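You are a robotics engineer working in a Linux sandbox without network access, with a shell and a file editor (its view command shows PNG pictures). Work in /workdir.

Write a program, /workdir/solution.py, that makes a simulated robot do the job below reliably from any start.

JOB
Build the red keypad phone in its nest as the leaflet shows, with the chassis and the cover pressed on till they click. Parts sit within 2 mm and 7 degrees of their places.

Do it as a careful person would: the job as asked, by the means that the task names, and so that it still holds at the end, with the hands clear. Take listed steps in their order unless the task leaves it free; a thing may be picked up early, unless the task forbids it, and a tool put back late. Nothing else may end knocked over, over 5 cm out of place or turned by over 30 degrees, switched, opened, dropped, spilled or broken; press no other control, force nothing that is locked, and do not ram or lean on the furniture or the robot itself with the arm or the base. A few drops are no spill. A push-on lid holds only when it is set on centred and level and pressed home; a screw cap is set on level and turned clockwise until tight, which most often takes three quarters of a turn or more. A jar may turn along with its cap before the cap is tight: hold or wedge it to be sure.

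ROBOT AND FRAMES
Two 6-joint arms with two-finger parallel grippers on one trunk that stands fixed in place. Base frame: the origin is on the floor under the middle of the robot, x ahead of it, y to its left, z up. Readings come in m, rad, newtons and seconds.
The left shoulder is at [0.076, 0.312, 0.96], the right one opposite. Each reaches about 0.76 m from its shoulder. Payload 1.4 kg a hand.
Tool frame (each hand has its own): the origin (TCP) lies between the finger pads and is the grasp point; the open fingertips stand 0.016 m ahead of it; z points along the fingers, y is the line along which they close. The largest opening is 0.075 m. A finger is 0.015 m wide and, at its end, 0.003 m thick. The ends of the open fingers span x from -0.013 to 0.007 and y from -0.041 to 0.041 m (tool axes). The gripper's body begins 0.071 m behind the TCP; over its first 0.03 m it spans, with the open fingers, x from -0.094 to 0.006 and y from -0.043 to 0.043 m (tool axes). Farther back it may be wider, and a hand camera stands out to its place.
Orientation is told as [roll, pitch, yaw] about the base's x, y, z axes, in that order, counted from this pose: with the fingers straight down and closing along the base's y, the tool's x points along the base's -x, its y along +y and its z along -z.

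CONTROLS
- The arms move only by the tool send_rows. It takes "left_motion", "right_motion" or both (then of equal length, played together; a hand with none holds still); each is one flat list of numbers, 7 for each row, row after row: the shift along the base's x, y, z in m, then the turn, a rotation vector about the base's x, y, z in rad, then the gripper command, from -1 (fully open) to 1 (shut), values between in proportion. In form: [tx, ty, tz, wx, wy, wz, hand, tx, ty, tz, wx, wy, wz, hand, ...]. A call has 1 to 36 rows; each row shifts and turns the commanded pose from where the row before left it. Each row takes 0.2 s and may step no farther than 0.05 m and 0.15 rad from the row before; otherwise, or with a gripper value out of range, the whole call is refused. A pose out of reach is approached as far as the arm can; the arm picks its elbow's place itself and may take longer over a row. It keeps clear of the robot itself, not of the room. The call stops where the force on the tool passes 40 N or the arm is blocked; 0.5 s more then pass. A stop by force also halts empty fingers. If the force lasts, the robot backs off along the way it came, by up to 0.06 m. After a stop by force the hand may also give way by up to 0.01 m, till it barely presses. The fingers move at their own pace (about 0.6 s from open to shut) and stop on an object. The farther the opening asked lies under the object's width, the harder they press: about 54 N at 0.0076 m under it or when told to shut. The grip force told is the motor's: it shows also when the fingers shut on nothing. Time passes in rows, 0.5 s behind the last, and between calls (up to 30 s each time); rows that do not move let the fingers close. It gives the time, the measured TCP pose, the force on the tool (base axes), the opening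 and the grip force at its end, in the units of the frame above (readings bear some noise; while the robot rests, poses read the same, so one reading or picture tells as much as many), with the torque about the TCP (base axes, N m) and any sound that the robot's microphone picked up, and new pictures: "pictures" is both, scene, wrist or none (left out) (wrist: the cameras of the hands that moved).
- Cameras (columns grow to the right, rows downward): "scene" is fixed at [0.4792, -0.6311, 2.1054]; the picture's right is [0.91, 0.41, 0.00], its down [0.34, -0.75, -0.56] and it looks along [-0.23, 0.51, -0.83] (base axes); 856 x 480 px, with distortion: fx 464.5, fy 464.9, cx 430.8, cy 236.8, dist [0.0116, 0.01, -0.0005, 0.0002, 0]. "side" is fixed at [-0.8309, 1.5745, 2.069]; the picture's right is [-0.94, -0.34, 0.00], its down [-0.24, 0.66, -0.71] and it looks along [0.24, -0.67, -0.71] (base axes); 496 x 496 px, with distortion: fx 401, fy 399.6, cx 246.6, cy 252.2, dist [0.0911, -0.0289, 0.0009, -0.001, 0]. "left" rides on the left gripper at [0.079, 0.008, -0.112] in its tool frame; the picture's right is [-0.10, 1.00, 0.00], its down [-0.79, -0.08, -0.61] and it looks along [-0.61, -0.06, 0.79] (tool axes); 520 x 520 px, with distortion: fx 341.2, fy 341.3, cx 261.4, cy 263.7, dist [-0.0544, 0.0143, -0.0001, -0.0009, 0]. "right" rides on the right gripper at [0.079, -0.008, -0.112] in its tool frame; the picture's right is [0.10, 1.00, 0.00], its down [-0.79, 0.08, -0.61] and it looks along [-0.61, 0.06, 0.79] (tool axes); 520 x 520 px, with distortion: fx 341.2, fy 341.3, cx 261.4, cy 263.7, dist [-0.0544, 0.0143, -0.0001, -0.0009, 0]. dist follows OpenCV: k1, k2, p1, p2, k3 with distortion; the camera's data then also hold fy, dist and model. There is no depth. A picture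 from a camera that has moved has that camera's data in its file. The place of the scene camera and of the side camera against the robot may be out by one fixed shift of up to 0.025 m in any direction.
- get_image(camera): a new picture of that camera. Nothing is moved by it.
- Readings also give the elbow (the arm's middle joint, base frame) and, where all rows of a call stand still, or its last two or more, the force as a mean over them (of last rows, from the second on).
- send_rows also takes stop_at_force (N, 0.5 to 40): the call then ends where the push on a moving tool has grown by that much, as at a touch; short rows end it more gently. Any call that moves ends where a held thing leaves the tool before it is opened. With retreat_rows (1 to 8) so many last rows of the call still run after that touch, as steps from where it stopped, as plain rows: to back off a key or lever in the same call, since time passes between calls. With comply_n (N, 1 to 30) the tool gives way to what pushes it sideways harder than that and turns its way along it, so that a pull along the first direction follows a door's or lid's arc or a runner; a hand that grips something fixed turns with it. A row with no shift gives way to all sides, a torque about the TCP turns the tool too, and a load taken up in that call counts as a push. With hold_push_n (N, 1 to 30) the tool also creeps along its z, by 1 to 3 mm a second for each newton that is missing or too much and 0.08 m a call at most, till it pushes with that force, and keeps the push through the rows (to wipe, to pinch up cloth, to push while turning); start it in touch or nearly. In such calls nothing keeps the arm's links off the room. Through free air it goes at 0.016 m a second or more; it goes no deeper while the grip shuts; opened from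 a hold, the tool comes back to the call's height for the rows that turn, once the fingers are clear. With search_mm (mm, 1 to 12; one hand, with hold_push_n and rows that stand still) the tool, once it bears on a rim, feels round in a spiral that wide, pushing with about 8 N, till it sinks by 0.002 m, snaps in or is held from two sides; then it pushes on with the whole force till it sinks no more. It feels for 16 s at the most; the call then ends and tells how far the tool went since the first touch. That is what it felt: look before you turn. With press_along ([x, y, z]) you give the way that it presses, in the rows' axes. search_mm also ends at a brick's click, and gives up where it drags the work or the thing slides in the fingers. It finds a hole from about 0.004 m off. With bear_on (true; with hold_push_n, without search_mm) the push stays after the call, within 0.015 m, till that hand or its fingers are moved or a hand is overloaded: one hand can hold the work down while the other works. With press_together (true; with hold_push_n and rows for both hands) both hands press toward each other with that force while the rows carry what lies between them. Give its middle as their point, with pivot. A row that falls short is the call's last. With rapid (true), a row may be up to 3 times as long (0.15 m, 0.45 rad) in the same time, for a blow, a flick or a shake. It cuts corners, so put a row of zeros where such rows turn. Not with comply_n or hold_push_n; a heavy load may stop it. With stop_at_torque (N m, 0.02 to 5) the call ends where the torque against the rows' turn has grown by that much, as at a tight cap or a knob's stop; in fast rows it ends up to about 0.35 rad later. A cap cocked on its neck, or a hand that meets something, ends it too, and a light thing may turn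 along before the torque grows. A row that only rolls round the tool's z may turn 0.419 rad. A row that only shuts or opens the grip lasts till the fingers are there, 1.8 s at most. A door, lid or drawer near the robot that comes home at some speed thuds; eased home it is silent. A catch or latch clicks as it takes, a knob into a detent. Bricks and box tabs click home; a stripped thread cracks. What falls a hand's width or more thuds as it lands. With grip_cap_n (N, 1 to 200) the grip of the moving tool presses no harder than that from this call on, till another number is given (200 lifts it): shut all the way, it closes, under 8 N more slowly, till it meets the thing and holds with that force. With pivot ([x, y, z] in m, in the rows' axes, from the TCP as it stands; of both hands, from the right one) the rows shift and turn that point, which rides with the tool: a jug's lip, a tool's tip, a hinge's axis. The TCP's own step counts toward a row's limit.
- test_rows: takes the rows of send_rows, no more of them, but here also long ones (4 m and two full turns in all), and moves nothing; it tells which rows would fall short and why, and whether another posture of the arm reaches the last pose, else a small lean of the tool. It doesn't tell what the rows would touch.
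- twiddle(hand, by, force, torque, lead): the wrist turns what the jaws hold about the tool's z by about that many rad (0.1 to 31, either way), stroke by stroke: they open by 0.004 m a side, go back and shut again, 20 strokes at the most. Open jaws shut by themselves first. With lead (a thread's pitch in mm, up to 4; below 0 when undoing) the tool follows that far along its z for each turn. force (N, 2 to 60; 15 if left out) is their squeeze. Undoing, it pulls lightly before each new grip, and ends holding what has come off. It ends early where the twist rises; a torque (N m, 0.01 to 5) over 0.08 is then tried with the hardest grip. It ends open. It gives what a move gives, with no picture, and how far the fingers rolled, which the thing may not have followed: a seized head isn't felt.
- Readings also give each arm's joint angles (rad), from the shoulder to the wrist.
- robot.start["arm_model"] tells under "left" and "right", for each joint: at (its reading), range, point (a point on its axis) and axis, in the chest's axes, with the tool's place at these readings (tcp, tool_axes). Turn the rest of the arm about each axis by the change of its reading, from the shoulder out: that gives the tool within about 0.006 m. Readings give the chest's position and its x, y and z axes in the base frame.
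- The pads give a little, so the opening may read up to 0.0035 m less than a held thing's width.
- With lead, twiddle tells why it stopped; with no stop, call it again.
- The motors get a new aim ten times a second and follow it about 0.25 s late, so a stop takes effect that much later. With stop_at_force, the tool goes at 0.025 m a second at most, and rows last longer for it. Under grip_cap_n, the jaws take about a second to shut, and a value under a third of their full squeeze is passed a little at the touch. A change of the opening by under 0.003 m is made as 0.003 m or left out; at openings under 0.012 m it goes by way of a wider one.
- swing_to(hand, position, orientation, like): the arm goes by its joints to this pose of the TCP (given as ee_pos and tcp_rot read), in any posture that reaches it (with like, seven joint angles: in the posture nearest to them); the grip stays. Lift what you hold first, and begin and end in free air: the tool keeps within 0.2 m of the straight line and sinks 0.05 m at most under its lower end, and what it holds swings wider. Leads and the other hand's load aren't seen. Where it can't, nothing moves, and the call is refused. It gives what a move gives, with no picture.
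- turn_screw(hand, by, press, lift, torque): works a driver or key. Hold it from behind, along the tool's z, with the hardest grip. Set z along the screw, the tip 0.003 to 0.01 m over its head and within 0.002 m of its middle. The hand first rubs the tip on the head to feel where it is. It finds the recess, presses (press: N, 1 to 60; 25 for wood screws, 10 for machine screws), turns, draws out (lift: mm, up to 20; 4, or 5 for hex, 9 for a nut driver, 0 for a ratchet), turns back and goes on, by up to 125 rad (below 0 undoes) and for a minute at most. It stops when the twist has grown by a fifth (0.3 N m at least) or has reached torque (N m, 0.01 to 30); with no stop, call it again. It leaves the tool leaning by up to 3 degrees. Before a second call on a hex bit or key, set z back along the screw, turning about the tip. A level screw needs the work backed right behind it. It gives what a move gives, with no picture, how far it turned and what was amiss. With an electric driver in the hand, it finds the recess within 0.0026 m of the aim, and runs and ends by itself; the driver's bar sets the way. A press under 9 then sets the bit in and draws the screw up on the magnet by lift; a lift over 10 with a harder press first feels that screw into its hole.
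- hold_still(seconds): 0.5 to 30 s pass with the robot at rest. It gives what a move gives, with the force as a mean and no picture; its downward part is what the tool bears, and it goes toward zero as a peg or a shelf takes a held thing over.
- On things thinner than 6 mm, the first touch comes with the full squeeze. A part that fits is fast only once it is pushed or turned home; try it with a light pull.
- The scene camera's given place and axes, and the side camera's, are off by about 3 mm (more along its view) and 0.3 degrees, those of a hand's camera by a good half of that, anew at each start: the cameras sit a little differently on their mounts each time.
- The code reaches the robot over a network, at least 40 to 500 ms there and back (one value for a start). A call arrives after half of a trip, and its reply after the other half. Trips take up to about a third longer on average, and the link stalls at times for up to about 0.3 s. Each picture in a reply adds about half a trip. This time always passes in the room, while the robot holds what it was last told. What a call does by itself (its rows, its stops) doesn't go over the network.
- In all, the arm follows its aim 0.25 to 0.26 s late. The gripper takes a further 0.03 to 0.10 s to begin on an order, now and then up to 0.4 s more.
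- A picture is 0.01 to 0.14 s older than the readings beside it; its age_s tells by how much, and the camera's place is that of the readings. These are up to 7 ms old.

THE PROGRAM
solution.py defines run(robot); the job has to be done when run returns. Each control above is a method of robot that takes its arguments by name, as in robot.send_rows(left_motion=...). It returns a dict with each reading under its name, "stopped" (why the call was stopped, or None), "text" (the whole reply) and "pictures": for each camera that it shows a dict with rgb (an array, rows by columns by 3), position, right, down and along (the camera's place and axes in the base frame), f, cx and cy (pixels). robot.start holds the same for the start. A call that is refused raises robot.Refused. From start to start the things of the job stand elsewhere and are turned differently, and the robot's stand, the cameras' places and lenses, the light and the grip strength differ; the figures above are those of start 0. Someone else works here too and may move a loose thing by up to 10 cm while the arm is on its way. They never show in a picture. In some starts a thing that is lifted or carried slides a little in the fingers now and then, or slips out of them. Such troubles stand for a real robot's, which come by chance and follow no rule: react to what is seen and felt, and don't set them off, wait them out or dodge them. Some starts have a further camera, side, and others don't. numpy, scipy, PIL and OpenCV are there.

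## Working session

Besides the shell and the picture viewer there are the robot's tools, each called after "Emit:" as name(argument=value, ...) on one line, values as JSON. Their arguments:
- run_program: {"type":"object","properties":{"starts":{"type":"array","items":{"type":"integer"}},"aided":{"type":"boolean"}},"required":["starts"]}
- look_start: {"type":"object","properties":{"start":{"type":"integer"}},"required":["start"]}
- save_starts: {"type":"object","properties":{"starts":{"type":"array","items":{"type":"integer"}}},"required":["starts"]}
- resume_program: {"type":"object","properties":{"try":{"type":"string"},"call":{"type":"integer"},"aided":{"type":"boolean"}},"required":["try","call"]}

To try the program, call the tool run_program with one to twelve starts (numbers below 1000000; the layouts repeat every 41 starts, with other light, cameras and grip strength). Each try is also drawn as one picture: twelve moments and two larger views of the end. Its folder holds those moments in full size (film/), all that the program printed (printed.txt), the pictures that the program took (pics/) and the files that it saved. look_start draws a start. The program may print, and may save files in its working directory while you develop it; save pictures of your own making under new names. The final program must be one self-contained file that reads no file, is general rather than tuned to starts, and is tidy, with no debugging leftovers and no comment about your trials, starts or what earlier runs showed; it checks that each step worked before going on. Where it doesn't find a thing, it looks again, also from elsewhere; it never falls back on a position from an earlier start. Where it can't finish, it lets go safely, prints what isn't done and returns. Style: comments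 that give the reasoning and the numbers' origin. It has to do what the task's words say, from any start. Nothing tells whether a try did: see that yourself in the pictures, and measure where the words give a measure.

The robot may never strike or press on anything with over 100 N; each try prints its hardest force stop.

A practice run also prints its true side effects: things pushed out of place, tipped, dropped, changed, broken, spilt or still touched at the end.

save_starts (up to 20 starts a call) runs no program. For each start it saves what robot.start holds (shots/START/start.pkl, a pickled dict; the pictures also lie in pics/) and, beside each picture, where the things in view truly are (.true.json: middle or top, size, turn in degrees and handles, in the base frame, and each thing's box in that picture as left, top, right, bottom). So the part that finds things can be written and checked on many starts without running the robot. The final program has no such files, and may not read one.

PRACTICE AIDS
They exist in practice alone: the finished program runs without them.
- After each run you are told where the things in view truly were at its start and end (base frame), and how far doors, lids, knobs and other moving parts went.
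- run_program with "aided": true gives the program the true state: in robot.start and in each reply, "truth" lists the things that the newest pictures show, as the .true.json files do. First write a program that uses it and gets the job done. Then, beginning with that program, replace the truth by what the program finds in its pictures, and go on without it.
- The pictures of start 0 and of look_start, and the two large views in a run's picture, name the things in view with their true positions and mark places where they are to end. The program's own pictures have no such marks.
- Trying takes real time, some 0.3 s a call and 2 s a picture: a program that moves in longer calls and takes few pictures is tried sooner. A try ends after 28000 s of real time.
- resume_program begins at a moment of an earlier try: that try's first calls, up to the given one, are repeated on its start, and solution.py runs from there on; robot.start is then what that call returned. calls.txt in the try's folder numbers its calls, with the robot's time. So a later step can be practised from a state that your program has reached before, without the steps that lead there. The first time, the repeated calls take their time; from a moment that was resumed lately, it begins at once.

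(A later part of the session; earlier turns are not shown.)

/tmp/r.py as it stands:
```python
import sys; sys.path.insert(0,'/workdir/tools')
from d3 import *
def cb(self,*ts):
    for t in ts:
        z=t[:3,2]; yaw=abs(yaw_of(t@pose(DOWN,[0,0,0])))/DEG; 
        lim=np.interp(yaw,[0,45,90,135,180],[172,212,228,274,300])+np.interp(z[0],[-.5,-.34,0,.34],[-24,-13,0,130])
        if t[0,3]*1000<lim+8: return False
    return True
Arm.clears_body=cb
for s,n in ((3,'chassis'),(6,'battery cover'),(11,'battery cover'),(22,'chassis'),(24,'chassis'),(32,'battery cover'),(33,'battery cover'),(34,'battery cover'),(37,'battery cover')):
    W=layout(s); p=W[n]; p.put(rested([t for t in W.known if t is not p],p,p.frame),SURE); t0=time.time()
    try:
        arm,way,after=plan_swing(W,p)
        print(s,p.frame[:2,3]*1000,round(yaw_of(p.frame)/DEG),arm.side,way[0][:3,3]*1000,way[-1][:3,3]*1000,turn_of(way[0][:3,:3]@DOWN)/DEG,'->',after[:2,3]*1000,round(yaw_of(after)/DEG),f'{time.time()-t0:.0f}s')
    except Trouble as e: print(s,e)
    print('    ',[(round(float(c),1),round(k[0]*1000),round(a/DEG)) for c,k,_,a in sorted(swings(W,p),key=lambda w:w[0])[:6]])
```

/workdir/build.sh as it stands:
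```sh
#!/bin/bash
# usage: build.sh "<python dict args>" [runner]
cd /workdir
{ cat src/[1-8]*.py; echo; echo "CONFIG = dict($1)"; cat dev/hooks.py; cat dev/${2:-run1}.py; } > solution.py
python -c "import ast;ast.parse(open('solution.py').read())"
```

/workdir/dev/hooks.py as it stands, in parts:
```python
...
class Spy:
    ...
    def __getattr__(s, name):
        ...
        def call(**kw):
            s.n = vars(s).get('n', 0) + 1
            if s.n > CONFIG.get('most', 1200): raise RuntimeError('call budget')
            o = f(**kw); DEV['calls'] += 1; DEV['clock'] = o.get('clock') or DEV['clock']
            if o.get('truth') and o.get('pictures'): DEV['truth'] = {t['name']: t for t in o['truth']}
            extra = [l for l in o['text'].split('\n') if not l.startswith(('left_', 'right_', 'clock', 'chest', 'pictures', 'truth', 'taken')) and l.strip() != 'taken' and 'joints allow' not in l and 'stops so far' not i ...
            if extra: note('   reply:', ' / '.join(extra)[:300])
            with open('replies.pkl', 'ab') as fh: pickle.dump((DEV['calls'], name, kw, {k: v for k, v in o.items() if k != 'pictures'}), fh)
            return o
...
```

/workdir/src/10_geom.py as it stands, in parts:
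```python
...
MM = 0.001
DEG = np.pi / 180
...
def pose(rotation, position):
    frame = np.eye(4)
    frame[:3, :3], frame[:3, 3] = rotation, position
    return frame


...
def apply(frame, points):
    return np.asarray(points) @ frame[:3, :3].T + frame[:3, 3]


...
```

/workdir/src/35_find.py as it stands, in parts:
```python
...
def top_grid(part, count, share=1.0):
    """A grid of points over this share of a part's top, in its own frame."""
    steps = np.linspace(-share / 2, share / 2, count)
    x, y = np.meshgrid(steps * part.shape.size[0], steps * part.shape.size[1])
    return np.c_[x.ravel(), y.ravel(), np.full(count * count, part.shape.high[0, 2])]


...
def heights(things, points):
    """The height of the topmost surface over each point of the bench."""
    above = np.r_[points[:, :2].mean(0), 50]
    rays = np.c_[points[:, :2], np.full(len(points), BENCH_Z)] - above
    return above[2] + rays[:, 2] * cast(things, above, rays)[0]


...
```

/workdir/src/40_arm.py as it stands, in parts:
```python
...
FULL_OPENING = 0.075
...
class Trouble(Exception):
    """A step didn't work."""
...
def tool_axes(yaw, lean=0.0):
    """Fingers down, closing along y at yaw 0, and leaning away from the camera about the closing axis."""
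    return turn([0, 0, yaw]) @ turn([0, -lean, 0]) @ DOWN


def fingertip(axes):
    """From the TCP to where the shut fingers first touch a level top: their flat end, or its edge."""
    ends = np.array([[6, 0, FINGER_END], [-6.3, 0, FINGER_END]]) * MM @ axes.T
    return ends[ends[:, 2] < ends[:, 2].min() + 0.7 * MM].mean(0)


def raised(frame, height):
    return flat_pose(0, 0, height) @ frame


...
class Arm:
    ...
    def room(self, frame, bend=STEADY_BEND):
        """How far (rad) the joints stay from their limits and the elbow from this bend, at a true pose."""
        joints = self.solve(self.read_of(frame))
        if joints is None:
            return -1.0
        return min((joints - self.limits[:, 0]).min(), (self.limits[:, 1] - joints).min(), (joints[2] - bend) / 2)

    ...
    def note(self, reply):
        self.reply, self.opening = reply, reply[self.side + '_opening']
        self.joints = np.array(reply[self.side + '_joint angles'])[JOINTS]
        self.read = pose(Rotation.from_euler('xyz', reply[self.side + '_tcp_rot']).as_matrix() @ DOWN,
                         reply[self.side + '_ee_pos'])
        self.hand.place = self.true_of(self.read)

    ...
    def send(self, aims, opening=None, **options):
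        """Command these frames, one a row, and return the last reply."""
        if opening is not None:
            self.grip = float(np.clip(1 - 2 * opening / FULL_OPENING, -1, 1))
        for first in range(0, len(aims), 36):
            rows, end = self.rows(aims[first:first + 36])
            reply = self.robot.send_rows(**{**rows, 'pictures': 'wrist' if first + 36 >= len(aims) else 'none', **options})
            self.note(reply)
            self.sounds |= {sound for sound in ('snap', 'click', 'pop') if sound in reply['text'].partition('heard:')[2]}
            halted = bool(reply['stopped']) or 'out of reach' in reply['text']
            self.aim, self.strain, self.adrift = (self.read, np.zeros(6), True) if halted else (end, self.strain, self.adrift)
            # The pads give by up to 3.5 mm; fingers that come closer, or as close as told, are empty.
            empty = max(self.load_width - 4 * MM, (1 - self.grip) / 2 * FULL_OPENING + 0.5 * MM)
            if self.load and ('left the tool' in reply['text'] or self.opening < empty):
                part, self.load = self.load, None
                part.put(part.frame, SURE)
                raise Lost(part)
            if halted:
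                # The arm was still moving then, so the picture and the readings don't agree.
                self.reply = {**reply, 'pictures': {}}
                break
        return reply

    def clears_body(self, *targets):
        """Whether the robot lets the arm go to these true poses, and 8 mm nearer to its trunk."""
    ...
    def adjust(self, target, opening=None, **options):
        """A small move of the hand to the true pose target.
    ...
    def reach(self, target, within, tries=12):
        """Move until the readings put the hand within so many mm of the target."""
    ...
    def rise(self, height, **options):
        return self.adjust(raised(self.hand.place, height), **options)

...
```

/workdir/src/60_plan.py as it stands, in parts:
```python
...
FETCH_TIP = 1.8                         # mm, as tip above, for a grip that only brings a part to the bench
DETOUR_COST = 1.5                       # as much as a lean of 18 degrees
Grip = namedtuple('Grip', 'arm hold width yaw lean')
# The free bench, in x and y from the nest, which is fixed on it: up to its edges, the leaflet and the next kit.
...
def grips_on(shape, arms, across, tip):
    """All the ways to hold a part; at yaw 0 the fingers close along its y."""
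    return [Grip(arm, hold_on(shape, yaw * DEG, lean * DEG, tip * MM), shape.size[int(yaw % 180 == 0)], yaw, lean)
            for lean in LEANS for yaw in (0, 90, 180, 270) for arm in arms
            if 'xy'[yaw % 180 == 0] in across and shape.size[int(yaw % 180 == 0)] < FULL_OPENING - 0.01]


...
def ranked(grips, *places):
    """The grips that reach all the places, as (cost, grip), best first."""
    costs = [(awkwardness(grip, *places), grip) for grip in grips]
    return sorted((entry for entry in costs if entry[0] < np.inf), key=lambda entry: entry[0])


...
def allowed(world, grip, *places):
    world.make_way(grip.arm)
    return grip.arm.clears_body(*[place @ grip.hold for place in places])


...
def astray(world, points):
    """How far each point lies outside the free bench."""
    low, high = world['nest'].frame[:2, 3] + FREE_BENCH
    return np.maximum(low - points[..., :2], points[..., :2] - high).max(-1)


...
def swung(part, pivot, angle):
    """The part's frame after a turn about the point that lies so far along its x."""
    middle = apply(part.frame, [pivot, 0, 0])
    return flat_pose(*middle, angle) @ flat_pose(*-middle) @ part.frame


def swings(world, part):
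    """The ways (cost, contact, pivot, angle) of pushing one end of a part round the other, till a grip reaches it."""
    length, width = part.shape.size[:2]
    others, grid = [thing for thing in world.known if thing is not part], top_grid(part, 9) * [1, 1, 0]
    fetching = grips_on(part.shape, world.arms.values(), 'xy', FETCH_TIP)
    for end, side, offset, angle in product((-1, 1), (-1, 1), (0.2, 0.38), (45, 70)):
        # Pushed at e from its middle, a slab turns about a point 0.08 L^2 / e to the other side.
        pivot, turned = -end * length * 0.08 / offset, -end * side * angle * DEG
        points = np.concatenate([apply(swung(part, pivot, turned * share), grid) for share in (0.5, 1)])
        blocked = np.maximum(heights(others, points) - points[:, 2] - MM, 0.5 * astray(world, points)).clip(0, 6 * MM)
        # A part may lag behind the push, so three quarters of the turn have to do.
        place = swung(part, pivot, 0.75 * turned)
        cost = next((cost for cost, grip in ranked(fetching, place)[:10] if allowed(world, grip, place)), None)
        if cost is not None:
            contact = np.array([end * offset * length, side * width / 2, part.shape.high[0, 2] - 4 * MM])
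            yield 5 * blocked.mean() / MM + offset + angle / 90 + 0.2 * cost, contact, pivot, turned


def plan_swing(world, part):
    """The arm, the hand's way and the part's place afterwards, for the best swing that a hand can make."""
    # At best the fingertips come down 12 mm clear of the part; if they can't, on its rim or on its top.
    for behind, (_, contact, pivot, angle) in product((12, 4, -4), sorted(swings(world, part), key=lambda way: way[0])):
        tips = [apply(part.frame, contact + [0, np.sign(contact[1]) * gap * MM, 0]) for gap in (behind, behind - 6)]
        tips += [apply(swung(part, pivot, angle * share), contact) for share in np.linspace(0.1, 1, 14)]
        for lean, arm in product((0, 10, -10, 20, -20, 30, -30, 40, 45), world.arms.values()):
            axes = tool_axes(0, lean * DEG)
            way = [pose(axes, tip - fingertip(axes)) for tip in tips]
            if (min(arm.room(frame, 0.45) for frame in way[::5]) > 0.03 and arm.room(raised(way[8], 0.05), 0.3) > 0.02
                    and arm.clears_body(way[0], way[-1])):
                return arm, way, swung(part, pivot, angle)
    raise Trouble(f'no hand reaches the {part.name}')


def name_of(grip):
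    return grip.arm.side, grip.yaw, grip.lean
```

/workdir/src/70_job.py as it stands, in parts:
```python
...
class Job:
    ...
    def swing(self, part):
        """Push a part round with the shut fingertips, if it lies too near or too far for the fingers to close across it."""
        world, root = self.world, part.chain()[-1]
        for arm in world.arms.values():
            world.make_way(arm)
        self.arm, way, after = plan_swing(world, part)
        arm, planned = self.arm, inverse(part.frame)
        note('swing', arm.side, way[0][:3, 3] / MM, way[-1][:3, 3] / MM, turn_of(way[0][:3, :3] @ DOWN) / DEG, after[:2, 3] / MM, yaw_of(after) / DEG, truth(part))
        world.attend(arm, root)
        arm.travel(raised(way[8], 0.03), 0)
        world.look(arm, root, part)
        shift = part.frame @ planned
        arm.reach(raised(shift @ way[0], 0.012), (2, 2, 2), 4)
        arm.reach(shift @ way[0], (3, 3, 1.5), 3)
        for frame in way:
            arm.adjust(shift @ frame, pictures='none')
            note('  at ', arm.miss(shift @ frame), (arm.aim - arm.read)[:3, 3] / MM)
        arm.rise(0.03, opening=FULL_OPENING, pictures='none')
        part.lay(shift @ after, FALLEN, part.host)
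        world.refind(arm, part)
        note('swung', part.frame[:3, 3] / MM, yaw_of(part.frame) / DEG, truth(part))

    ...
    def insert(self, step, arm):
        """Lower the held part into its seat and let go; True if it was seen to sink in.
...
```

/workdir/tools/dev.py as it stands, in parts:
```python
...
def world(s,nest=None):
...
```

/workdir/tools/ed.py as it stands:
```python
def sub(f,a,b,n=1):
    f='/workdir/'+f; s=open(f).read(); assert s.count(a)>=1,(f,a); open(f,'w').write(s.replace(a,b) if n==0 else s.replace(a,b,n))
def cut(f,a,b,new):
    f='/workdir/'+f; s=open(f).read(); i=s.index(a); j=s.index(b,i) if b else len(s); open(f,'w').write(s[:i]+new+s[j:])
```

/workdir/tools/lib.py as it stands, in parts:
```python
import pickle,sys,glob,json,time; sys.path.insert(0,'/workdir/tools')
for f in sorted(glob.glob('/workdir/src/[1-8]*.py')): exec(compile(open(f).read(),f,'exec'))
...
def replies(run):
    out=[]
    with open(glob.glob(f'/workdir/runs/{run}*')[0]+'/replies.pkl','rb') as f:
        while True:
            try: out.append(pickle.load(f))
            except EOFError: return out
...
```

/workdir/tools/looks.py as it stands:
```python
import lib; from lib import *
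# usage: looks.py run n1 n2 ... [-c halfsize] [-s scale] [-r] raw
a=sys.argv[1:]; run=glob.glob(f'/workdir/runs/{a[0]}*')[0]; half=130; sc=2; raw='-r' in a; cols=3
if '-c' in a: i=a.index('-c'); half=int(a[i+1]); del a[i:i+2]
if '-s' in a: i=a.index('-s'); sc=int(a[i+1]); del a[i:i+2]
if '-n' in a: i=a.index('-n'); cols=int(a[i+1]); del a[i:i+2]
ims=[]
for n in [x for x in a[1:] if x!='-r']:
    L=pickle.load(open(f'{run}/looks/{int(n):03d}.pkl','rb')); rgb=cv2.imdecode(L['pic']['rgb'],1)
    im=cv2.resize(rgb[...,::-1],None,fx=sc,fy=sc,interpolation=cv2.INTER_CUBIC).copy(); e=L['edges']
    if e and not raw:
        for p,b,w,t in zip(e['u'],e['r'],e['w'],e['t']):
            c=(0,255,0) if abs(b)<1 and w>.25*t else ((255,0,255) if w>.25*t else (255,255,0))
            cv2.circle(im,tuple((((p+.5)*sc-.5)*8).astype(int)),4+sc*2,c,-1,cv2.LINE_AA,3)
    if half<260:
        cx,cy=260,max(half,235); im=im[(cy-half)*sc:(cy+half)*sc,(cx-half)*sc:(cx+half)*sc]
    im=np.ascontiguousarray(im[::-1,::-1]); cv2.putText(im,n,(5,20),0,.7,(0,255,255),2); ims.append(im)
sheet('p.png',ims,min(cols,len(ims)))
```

View /workdir/runs/045_start63/film.png

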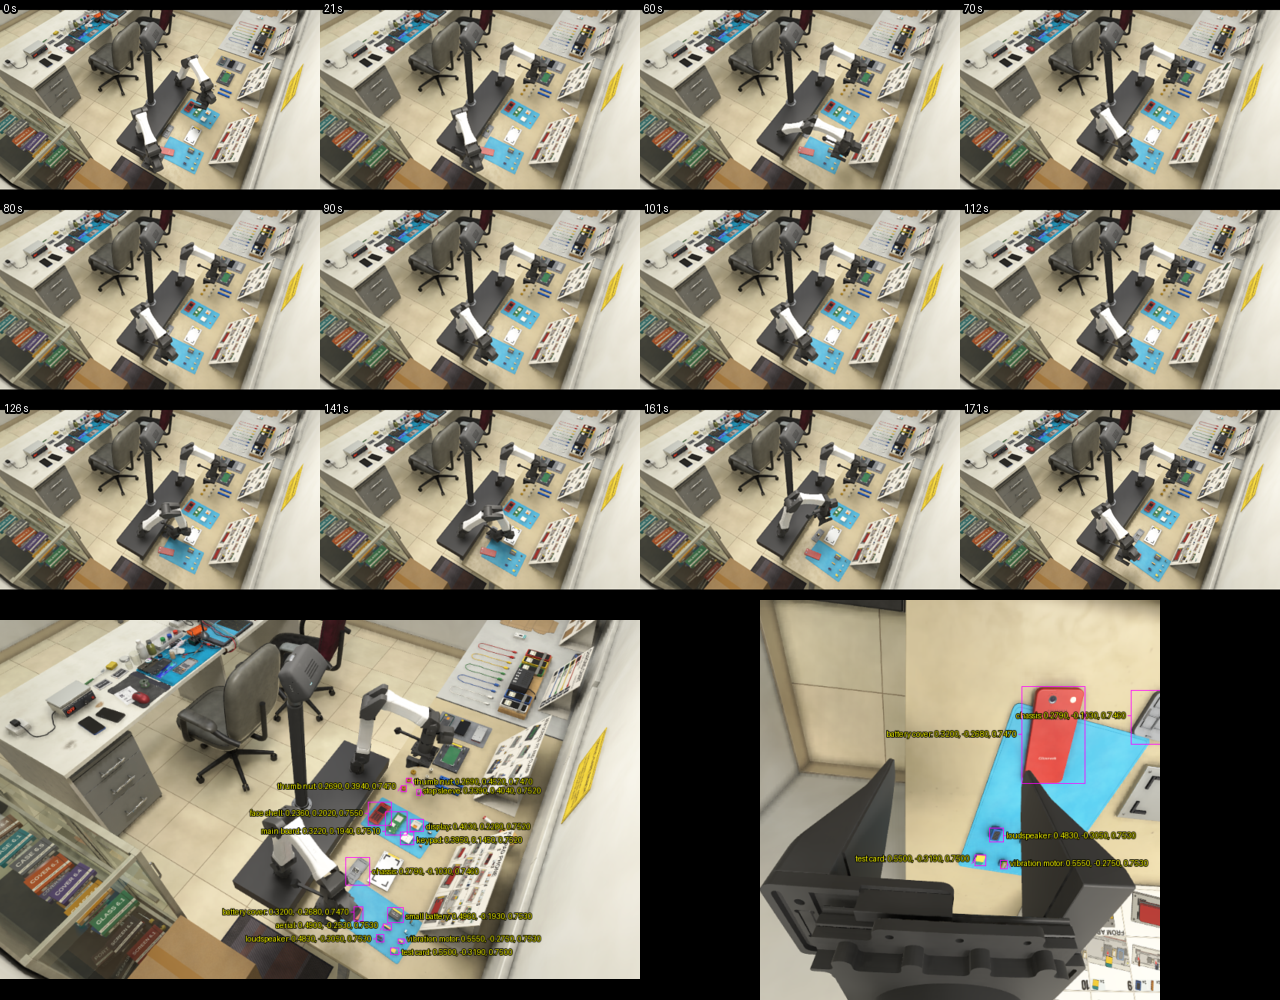

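```bash
cd /workdir; python tools/looks.py 045_start3 7 8 9 -c 260 -s 1; cp view/p.png view/a.png; python tools/looks.py 045_start63 7 8 9 -c 260 -s 1; python -c "
import cv2,numpy as np; cv2.imwrite('view/p.png',np.vstack([cv2.imread('view/a.png'),cv2.imread('view/p.png')]))"; grep -E "swing|make out" runs/045_start63/log.txt runs/045_start3/log.txt | cut -c1-200 | head -40; python - <<'EOF'
import sys; sys.path.insert(0,'/workdir/tools')
from lib import *
for run,a,b,side in(('045_start3',111,130,'right'),('045_start63',255,274,'right')):
    for n,name,kw,o in replies(run):
        if a<=n<=b and name=='send_rows': print(n,np.array(o[side+'_ee_pos'])*1000,np.array(o[side+'_tcp_rot'])/DEG,o[side+'_force'],o[side+'_opening'])
EOF
```

```text
runs/045_start63/log.txt:[249|6|64] swing right [ 157.6 -129.9  762.0] [ 249.7 -108.1  762.0] [ 0.0 30.0  0.0] [233.6 -74.0] 158.93 T[189 -112 0 y90 t0]
runs/045_start63/log.txt:[276|8|161] make out chassis 0.53 [ 251.8 -106.4  741.9] 90.82 0.82 0.89
runs/045_start63/log.txt:[276|8|161] make out chassis 0.53 [ 252.4 -103.9  740.0] -177.86 0.19 0.44
runs/045_start63/log.txt:[276|8|161] make out chassis 0.53 [ 250.8 -107.0  741.8] -88.27 0.30 0.87
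runs/045_start63/log.txt:[276|8|161] make out chassis 0.53 [ 249.7 -103.5  740.1] 2.68 0.21 0.42
runs/045_start63/log.txt:[276|8|161] make out chassis 0.10 [ 252.3 -139.2  742.9] -87.35 0.25 0.90
runs/045_start63/log.txt:[276|8|161] make out chassis 0.10 [ 251.8 -137.7  743.0] -0.03 0.08 0.49
runs/045_start63/log.txt:[276|8|161] make out chassis 0.10 [ 251.7 -140.1  743.1] 89.57 0.22 0.91
runs/045_start63/log.txt:[276|8|161] make out chassis 0.10 [ 251.4 -137.0  743.0] -179.62 0.12 0.48
runs/045_start3/log.txt:[110|6|64] swing right [ 173.0 -217.0  762.3] [ 242.3 -238.5  762.3] [ 0.0 10.0  0.0] [ 237.6 -274.3] -150.14 T[211 -250 3 y-105 t0]
runs/045_start3/log.txt:[132|8|122] make out chassis 0.58 [ 268.2 -297.0  742.6] -106.56 0.79 0.93
runs/045_start3/log.txt:[132|8|122] make out chassis 0.58 [ 265.3 -297.7  742.2] -19.33 0.15 0.48
runs/045_start3/log.txt:[132|8|122] make out chassis 0.58 [ 268.3 -296.6  742.8] 72.78 0.49 0.92
runs/045_start3/log.txt:[132|8|122] make out chassis 0.58 [ 268.0 -298.8  742.0] 162.68 0.16 0.49
runs/045_start3/log.txt:[132|8|122] make out chassis 0.29 [ 135.8 -153.2  740.0] -90.09 0.14 0.88
runs/045_start3/log.txt:[132|8|122] make out chassis 0.29 [ 135.6 -153.3  741.5] -1.54 0.03 0.53
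runs/045_start3/log.txt:[132|8|122] make out chassis 0.29 [ 135.7 -153.7  740.0] 89.92 0.17 0.88
runs/045_start3/log.txt:[132|8|122] make out chassis 0.29 [ 139.0 -153.4  741.4] 178.07 0.05 0.54
runs/045_start3/log.txt:[132|8|122] make out chassis 0.24 [ 135.7 -184.4  740.0] -90.16 0.15 0.87
runs/045_start3/log.txt:[132|8|122] make out chassis 0.24 [ 132.0 -185.4  741.5] 0.44 0.04 0.57
runs/045_start3/log.txt:[132|8|122] make out chassis 0.24 [ 135.6 -185.3  740.0] 89.85 0.16 0.89
runs/045_start3/log.txt:[132|8|122] make out chassis 0.24 [ 132.5 -185.1  741.5] -178.66 0.02 0.54
runs/045_start3/log.txt:[132|8|122] make out chassis 0.16 [ 135.6 -215.1  740.0] -90.20 0.21 0.88
runs/045_start3/log.txt:[132|8|122] make out chassis 0.16 [ 135.6 -216.4  741.6] -3.00 0.02 0.48
runs/045_start3/log.txt:[132|8|122] make out chassis 0.16 [ 135.6 -214.9  740.0] 89.81 0.24 0.89
runs/045_start3/log.txt:[132|8|122] make out chassis 0.16 [ 139.5 -215.8  741.8] -179.96 0.10 0.47
111 [ 217.2 -223.4  791.9] [ 0.   12.83  1.09] [0.6, 0.7, 0.5] 0.0
112 [ 174.  -218.3  779.2] [ 1.89 11.63  1.83] [0.8, -0.2, 0.2] 0.0
113 [ 172.7 -218.9  764.2] [ 1.66 12.32  1.89] [0.3, -0.4, 0.9] 0.0
114 [ 173.5 -218.1  765.4] [ 2.01 12.03  1.89] [0.3, 0.0, -3.2] 0.0
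115 [ 180.1 -221.4  764.4] [ 2.12 11.8   1.6 ] [-1.4, -0.6, 0.0] 0.0
116 [ 188.7 -221.6  766.8] [ 2.06 12.61  1.6 ] [-2.4, 0.8, -1.3] 0.0
117 [ 191.7 -221.   766.7] [ 1.89 13.41  1.89] [0.3, -0.2, 1.1] 0.0
118 [ 194.7 -222.1  766.6] [ 2.29 12.83  2.01] [-1.6, 0.7, 1.6] 0.0
119 [ 195.6 -222.6  766.5] [ 2.29 12.49  1.78] [-3.0, -0.5, 3.6] 0.0
120 [ 199.1 -223.6  766.5] [ 2.29 12.38  2.12] [-2.4, 0.4, 1.9] 0.0
121 [ 200.  -223.9  766.5] [ 2.52 13.01  1.72] [-1.4, 2.2, 3.1] 0.0
122 [ 203.1 -225.2  766. ] [ 2.41 11.92  1.78] [-2.4, 0.0, 3.3] 0.0
123 [ 210.4 -227.6  766.3] [ 2.01 11.52  1.78] [-5.4, 1.0, 4.0] 0.0
124 [ 212.9 -227.8  766.1] [ 2.01 11.92  2.12] [-3.9, -0.9, 3.8] 0.0
125 [ 216.1 -229.4  766.1] [ 2.86 12.32  1.83] [-2.1, 0.7, 4.9] 0.0
126 [ 220.  -232.4  765.9] [ 3.09 11.4   1.78] [-3.2, 1.8, 3.2] 0.0
127 [ 221.8 -233.6  765.8] [ 2.81 12.2   2.12] [-3.4, 2.2, 6.2] 0.0
128 [ 227.1 -237.9  765.9] [ 2.69 11.4   2.01] [-3.1, 1.3, 4.3] 0.0
129 [ 230.5 -240.   766.1] [ 2.41 11.97  1.89] [-2.9, 0.6, 4.0] 0.0
130 [ 240.4 -243.9  788.6] [1.2  7.39 2.18] [0.0, -0.5, -0.6] 0.0749
255 [ 154.1 -125.9  760.1] [ 3.21 29.79 -0.97] [1.9, 2.1, -0.2] 0.0
256 [ 151.6 -127.6  757.6] [ 3.09 30.48 -0.8 ] [-1.3, -1.2, 7.2] 0.0
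257 [ 151.7 -127.4  757.7] [ 2.98 30.71 -0.97] [0.6, 0.3, 6.0] 0.0
258 [ 151.4 -126.8  757.1] [ 2.81 30.48 -1.09] [1.0, -0.6, 8.3] 0.0
259 [ 154.  -128.8  757.2] [ 2.81 31.11 -1.32] [-2.0, -0.7, 4.4] 0.0
260 [ 163.  -130.8  757.6] [ 2.81 30.19 -0.92] [-2.7, -2.0, 5.1] 0.0
261 [ 169.8 -131.1  757.8] [ 2.52 30.08 -0.97] [-6.2, -0.6, 6.1] 0.0
262 [ 177.1 -130.4  757.2] [ 3.04 29.22 -0.8 ] [-5.1, -1.1, 4.7] 0.0
263 [ 182.5 -131.2  757.8] [ 3.09 29.34 -0.8 ] [-2.9, 0.1, 2.3] 0.0
264 [ 189.9 -130.9  757.4] [ 3.09 28.99 -0.69] [-2.4, 0.0, 3.1] 0.0
265 [ 196.6 -130.5  757.2] [ 2.52 29.11 -0.97] [-3.8, -0.2, 3.2] 0.0
266 [ 203.  -128.3  757.7] [ 2.81 29.22 -1.09] [-3.8, -0.5, 1.8] 0.0
267 [ 208.2 -126.4  757.1] [ 2.69 29.16 -0.92] [-4.3, 0.1, 3.2] 0.0
268 [ 217.3 -122.6  757.6] [ 2.98 28.3  -0.57] [-2.9, 0.4, 2.0] 0.0
269 [ 222.3 -120.9  757. ] [ 2.86 28.82 -0.92] [-4.3, -0.1, 4.9] 0.0
270 [ 226.2 -119.3  756.8] [ 2.58 29.22 -1.03] [-4.1, -0.3, 4.0] 0.0
271 [ 232.3 -113.4  757.2] [ 2.52 29.22 -1.09] [-2.1, -0.4, 3.6] 0.0
272 [ 237.9 -106.8  757.7] [ 3.09 28.71 -0.92] [-3.8, -1.1, 2.9] 0.0
273 [ 242.9 -102.6  757.5] [ 3.21 28.59 -0.8 ] [-6.5, -2.5, 4.3] 0.0
274 [257.7 -95.7 780.7] [ 4.7  23.66  0.  ] [0.8, -0.3, -1.5] 0.0747
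```

View /workdir/view/p.png

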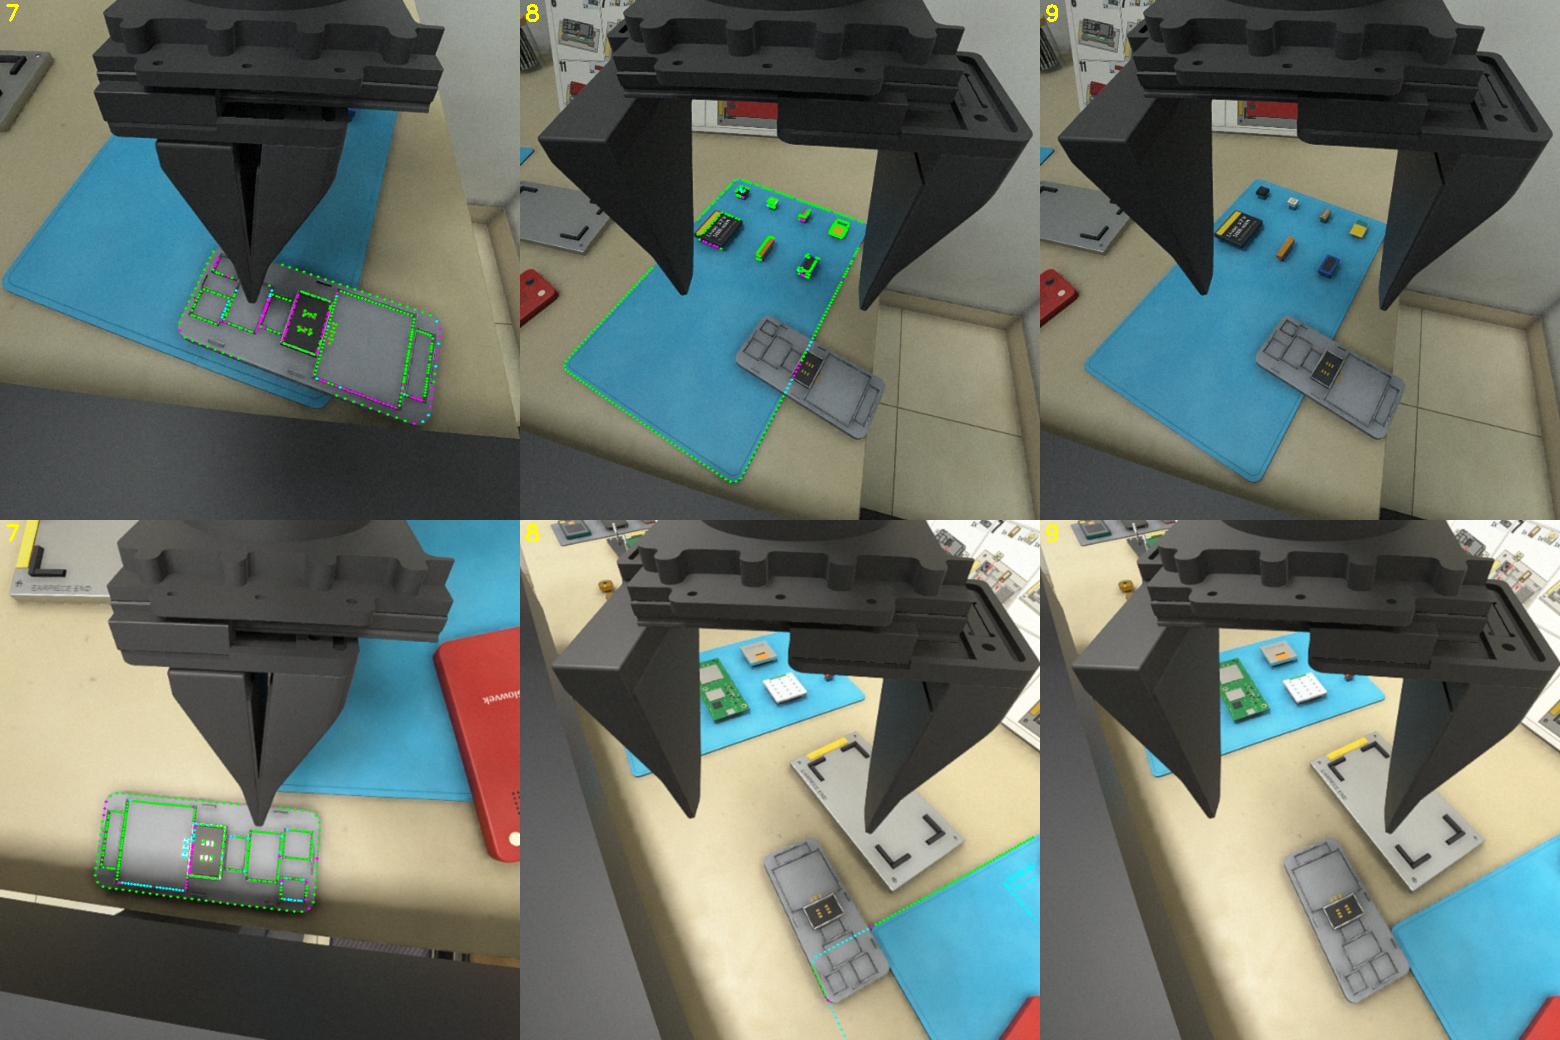

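```bash
cd /workdir; PYTHONPATH=tools python - <<'EOF'
from ed import *
cut('src/60_plan.py','def swings(world, part):','def name_of','''def swings(world, part):
    """The ways (cost, contact, pivot, angle) of pushing one end of a part round the other, toward where a grip reaches it."""
    length, width = part.shape.size[:2]
    others, grid = [thing for thing in world.known if thing is not part], top_grid(part, 9) * [1, 1, 0]
    fetching = grips_on(part.shape, world.arms.values(), 'xy', FETCH_TIP)
    for end, side, offset in product((-1, 1), (-1, 1), (0.2, 0.38)):
        # Pushed at e from its middle, a slab turns about a point 0.08 L^2 / e to the other side.
        pivot, angle = -end * length * 0.08 / offset, -end * side * SWING
        points = np.array([apply(swung(part, pivot, angle * share), grid) for share in (0.5, 1)]).reshape(-1, 3)
        blocked = np.maximum(heights(others, points) - points[:, 2] - MM, 0.5 * astray(world, points)).clip(0, 6 * MM)
        # What stands near the pivot only turns the part; what stands before the finger is pushed along.
        cost = offset + 10 * np.mean(blocked / MM * np.tile((grid[:, 0] - pivot) / length * 2, 2) ** 2)
        # A part may lag behind the push, so it should be in reach before the end; else a second swing is needed.
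        places = [(share, swung(part, pivot, share * angle)) for share in (0.75, 1.3)]
        then = next((share + 0.2 * price for share, place in places
                     for price, grip in ranked(fetching, place)[:10] if allowed(world, grip, place)), None)
        if then is not None:
            yield cost + then, np.array([end * offset * length, side * width / 2, part.shape.high[0, 2] - 3 * MM]), pivot, angle


def plan_swing(world, part):
    """The arm, the hand's way and the part's place afterwards, for the best swing that a hand can make."""
    # At best the fingertips come down 12 mm clear of the part; if they can't, on its rim or on its top.
    options = sorted(product(swings(world, part), (12, 6, 0, -6)), key=lambda option: option[0][0] - 0.08 * option[1])
    for (_, contact, pivot, angle), behind in options:
        tips = [apply(part.frame, contact + [0, np.sign(contact[1]) * gap * MM, 0]) for gap in (behind, behind - 5)]
        tips += [apply(swung(part, pivot, angle * share), contact) for share in np.linspace(0.1, 1, 11)]
        for lean, arm in product((0, 10, -10, 20, -20, 30, -30, 40, 45), world.arms.values()):
            axes = tool_axes(0, lean * DEG)
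            way = [pose(axes, tip - fingertip(axes)) for tip in tips]
            if (min(arm.room(frame, 0.45) for frame in way[::4]) > 0.03 and arm.room(raised(way[6], 0.05), 0.3) > 0.02
                    and arm.clears_body(way[0], way[-1])):
                return arm, way, swung(part, pivot, angle)
    raise Trouble(f'no hand reaches the {part.name}')


''')
sub('src/60_plan.py',"Grip = namedtuple","SWING = 45 * DEG                        # how far one push turns a part that no grip reaches\nGrip = namedtuple")
sub('src/70_job.py',"raised(way[8], 0.03)","raised(way[6], 0.03)")
sub('src/70_job.py','''        arm.reach(shift @ way[0], (3, 3, 1.5), 3)
        for frame in way:
            arm.adjust(shift @ frame, pictures='none')
''','''        for frame in way[:1] + way:
            # Bearing down would pin the part to the ground, so the hand gives way upward.
            arm.adjust(raised(shift @ frame, max(0, (arm.read - arm.aim)[2, 3] - 2 * MM)), pictures='none')
''')
sub('src/70_job.py',"arm.rise(0.03, opening=FULL_OPENING, pictures='none')","arm.adjust(raised(shift @ way[-3], 0.03), pictures='none')")
EOF
python /tmp/r.py; ./build.sh "most=2500" exp16; sed -i "s/'every row is in' not in l\]/'every row is in' not in l and 'would fall short' not in l]/" dev/hooks.py;  ./build.sh "most=2500" exp16
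```

```text
3 [ 211. -250.] -105 right [ 176.37 -215.95  764.35] [ 245.72 -237.33  764.35] [ 0. 10.  0.] -> [ 241.12 -273.11] -150 6s
     [(1.0, -25, -45), (1.0, 25, 45), (1.2, -47, -45), (1.7, 47, 45), (6.9, 47, -45)]
6 [218. -65.] -81 left [175.26 -46.61 762.57] [247.3  -37.93 762.57] [ 0. 20.  0.] -> [254.91 -73.86] -126 3s
     [(1.0, -25, -45), (1.0, 25, 45), (1.2, -47, -45), (1.2, 47, 45), (3.9, -47, 45)]
11 [231.  53.] 92 left [192.74  26.85 761.4 ] [265.12  32.08 761.4 ] [0. 0. 0.] -> [265.54  68.74] 137 3s
     [(1.0, -25, 45), (1.0, 25, -45), (1.2, -47, 45), (1.2, 47, -45), (1.7, -47, -45), (1.8, 47, 45)]
22 [ 189. -112.] 90 left [158.69 -87.2  761.47] [225.21 -89.9  761.47] [ 0. 30.  0.] -> [ 224.07 -126.53] 45 4s
     [(1.8, 25, -45), (1.8, 47, -45), (5.1, -47, 45), (7.6, -25, 45)]
24 [ 221. -183.] -109 right [ 192.05 -146.85  763.5 ] [ 259.74 -173.02  763.5 ] [0. 0. 0.] -> [ 249.43 -208.15] -154 3s
     [(1.0, -25, -45), (1.0, 25, 45), (1.2, -47, -45), (1.2, 47, 45), (3.0, 47, -45), (12.7, 25, -45)]
32 [ 204. -317.] 99 right [ 172.24 -369.68  761.57] [ 242.76 -356.35  762.46] [ 0. 20.  0.] -> [ 221.04 -306.56] 144 5s
     [(1.7, -47, 45), (2.1, -25, 45), (3.4, 47, -45), (5.2, 25, -45)]
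33 [ 693. -300.] -103 right [ 713.12 -354.69  760.87] [ 643.8  -336.26  760.87] [  0. -45.   0.] -> [ 676.73 -288.4 ] -148 6s
     [(9.6, 47, -45), (9.9, 25, -45), (17.1, -25, 45)]
34 [186. -63.] -84 left [158.45 -90.97 764.66] [224.21 -81.39 764.66] [ 0. 30.  0.] -> [219.35 -44.89] -39 5s
     [(1.5, 25, 45), (1.5, -25, -45), (2.1, 47, 45)]
37 [ 588. -160.] 116 right [ 640.76 -185.25  762.22] [ 575.29 -214.56  762.22] [  0. -30.   0.] -> [ 568.06 -161.22] 71 4s
     [(1.4, -47, -45), (2.1, -47, 45), (2.3, -25, -45), (2.7, 47, -45), (3.3, 25, -45), (5.8, -25, 45)]
```

```bash
cd /workdir; sed -i 's/cost = offset + 10 \* np.mean/cost = 10 * np.mean/' src/60_plan.py; ./build.sh "most=2500" exp16
```

```text
(no output)
```

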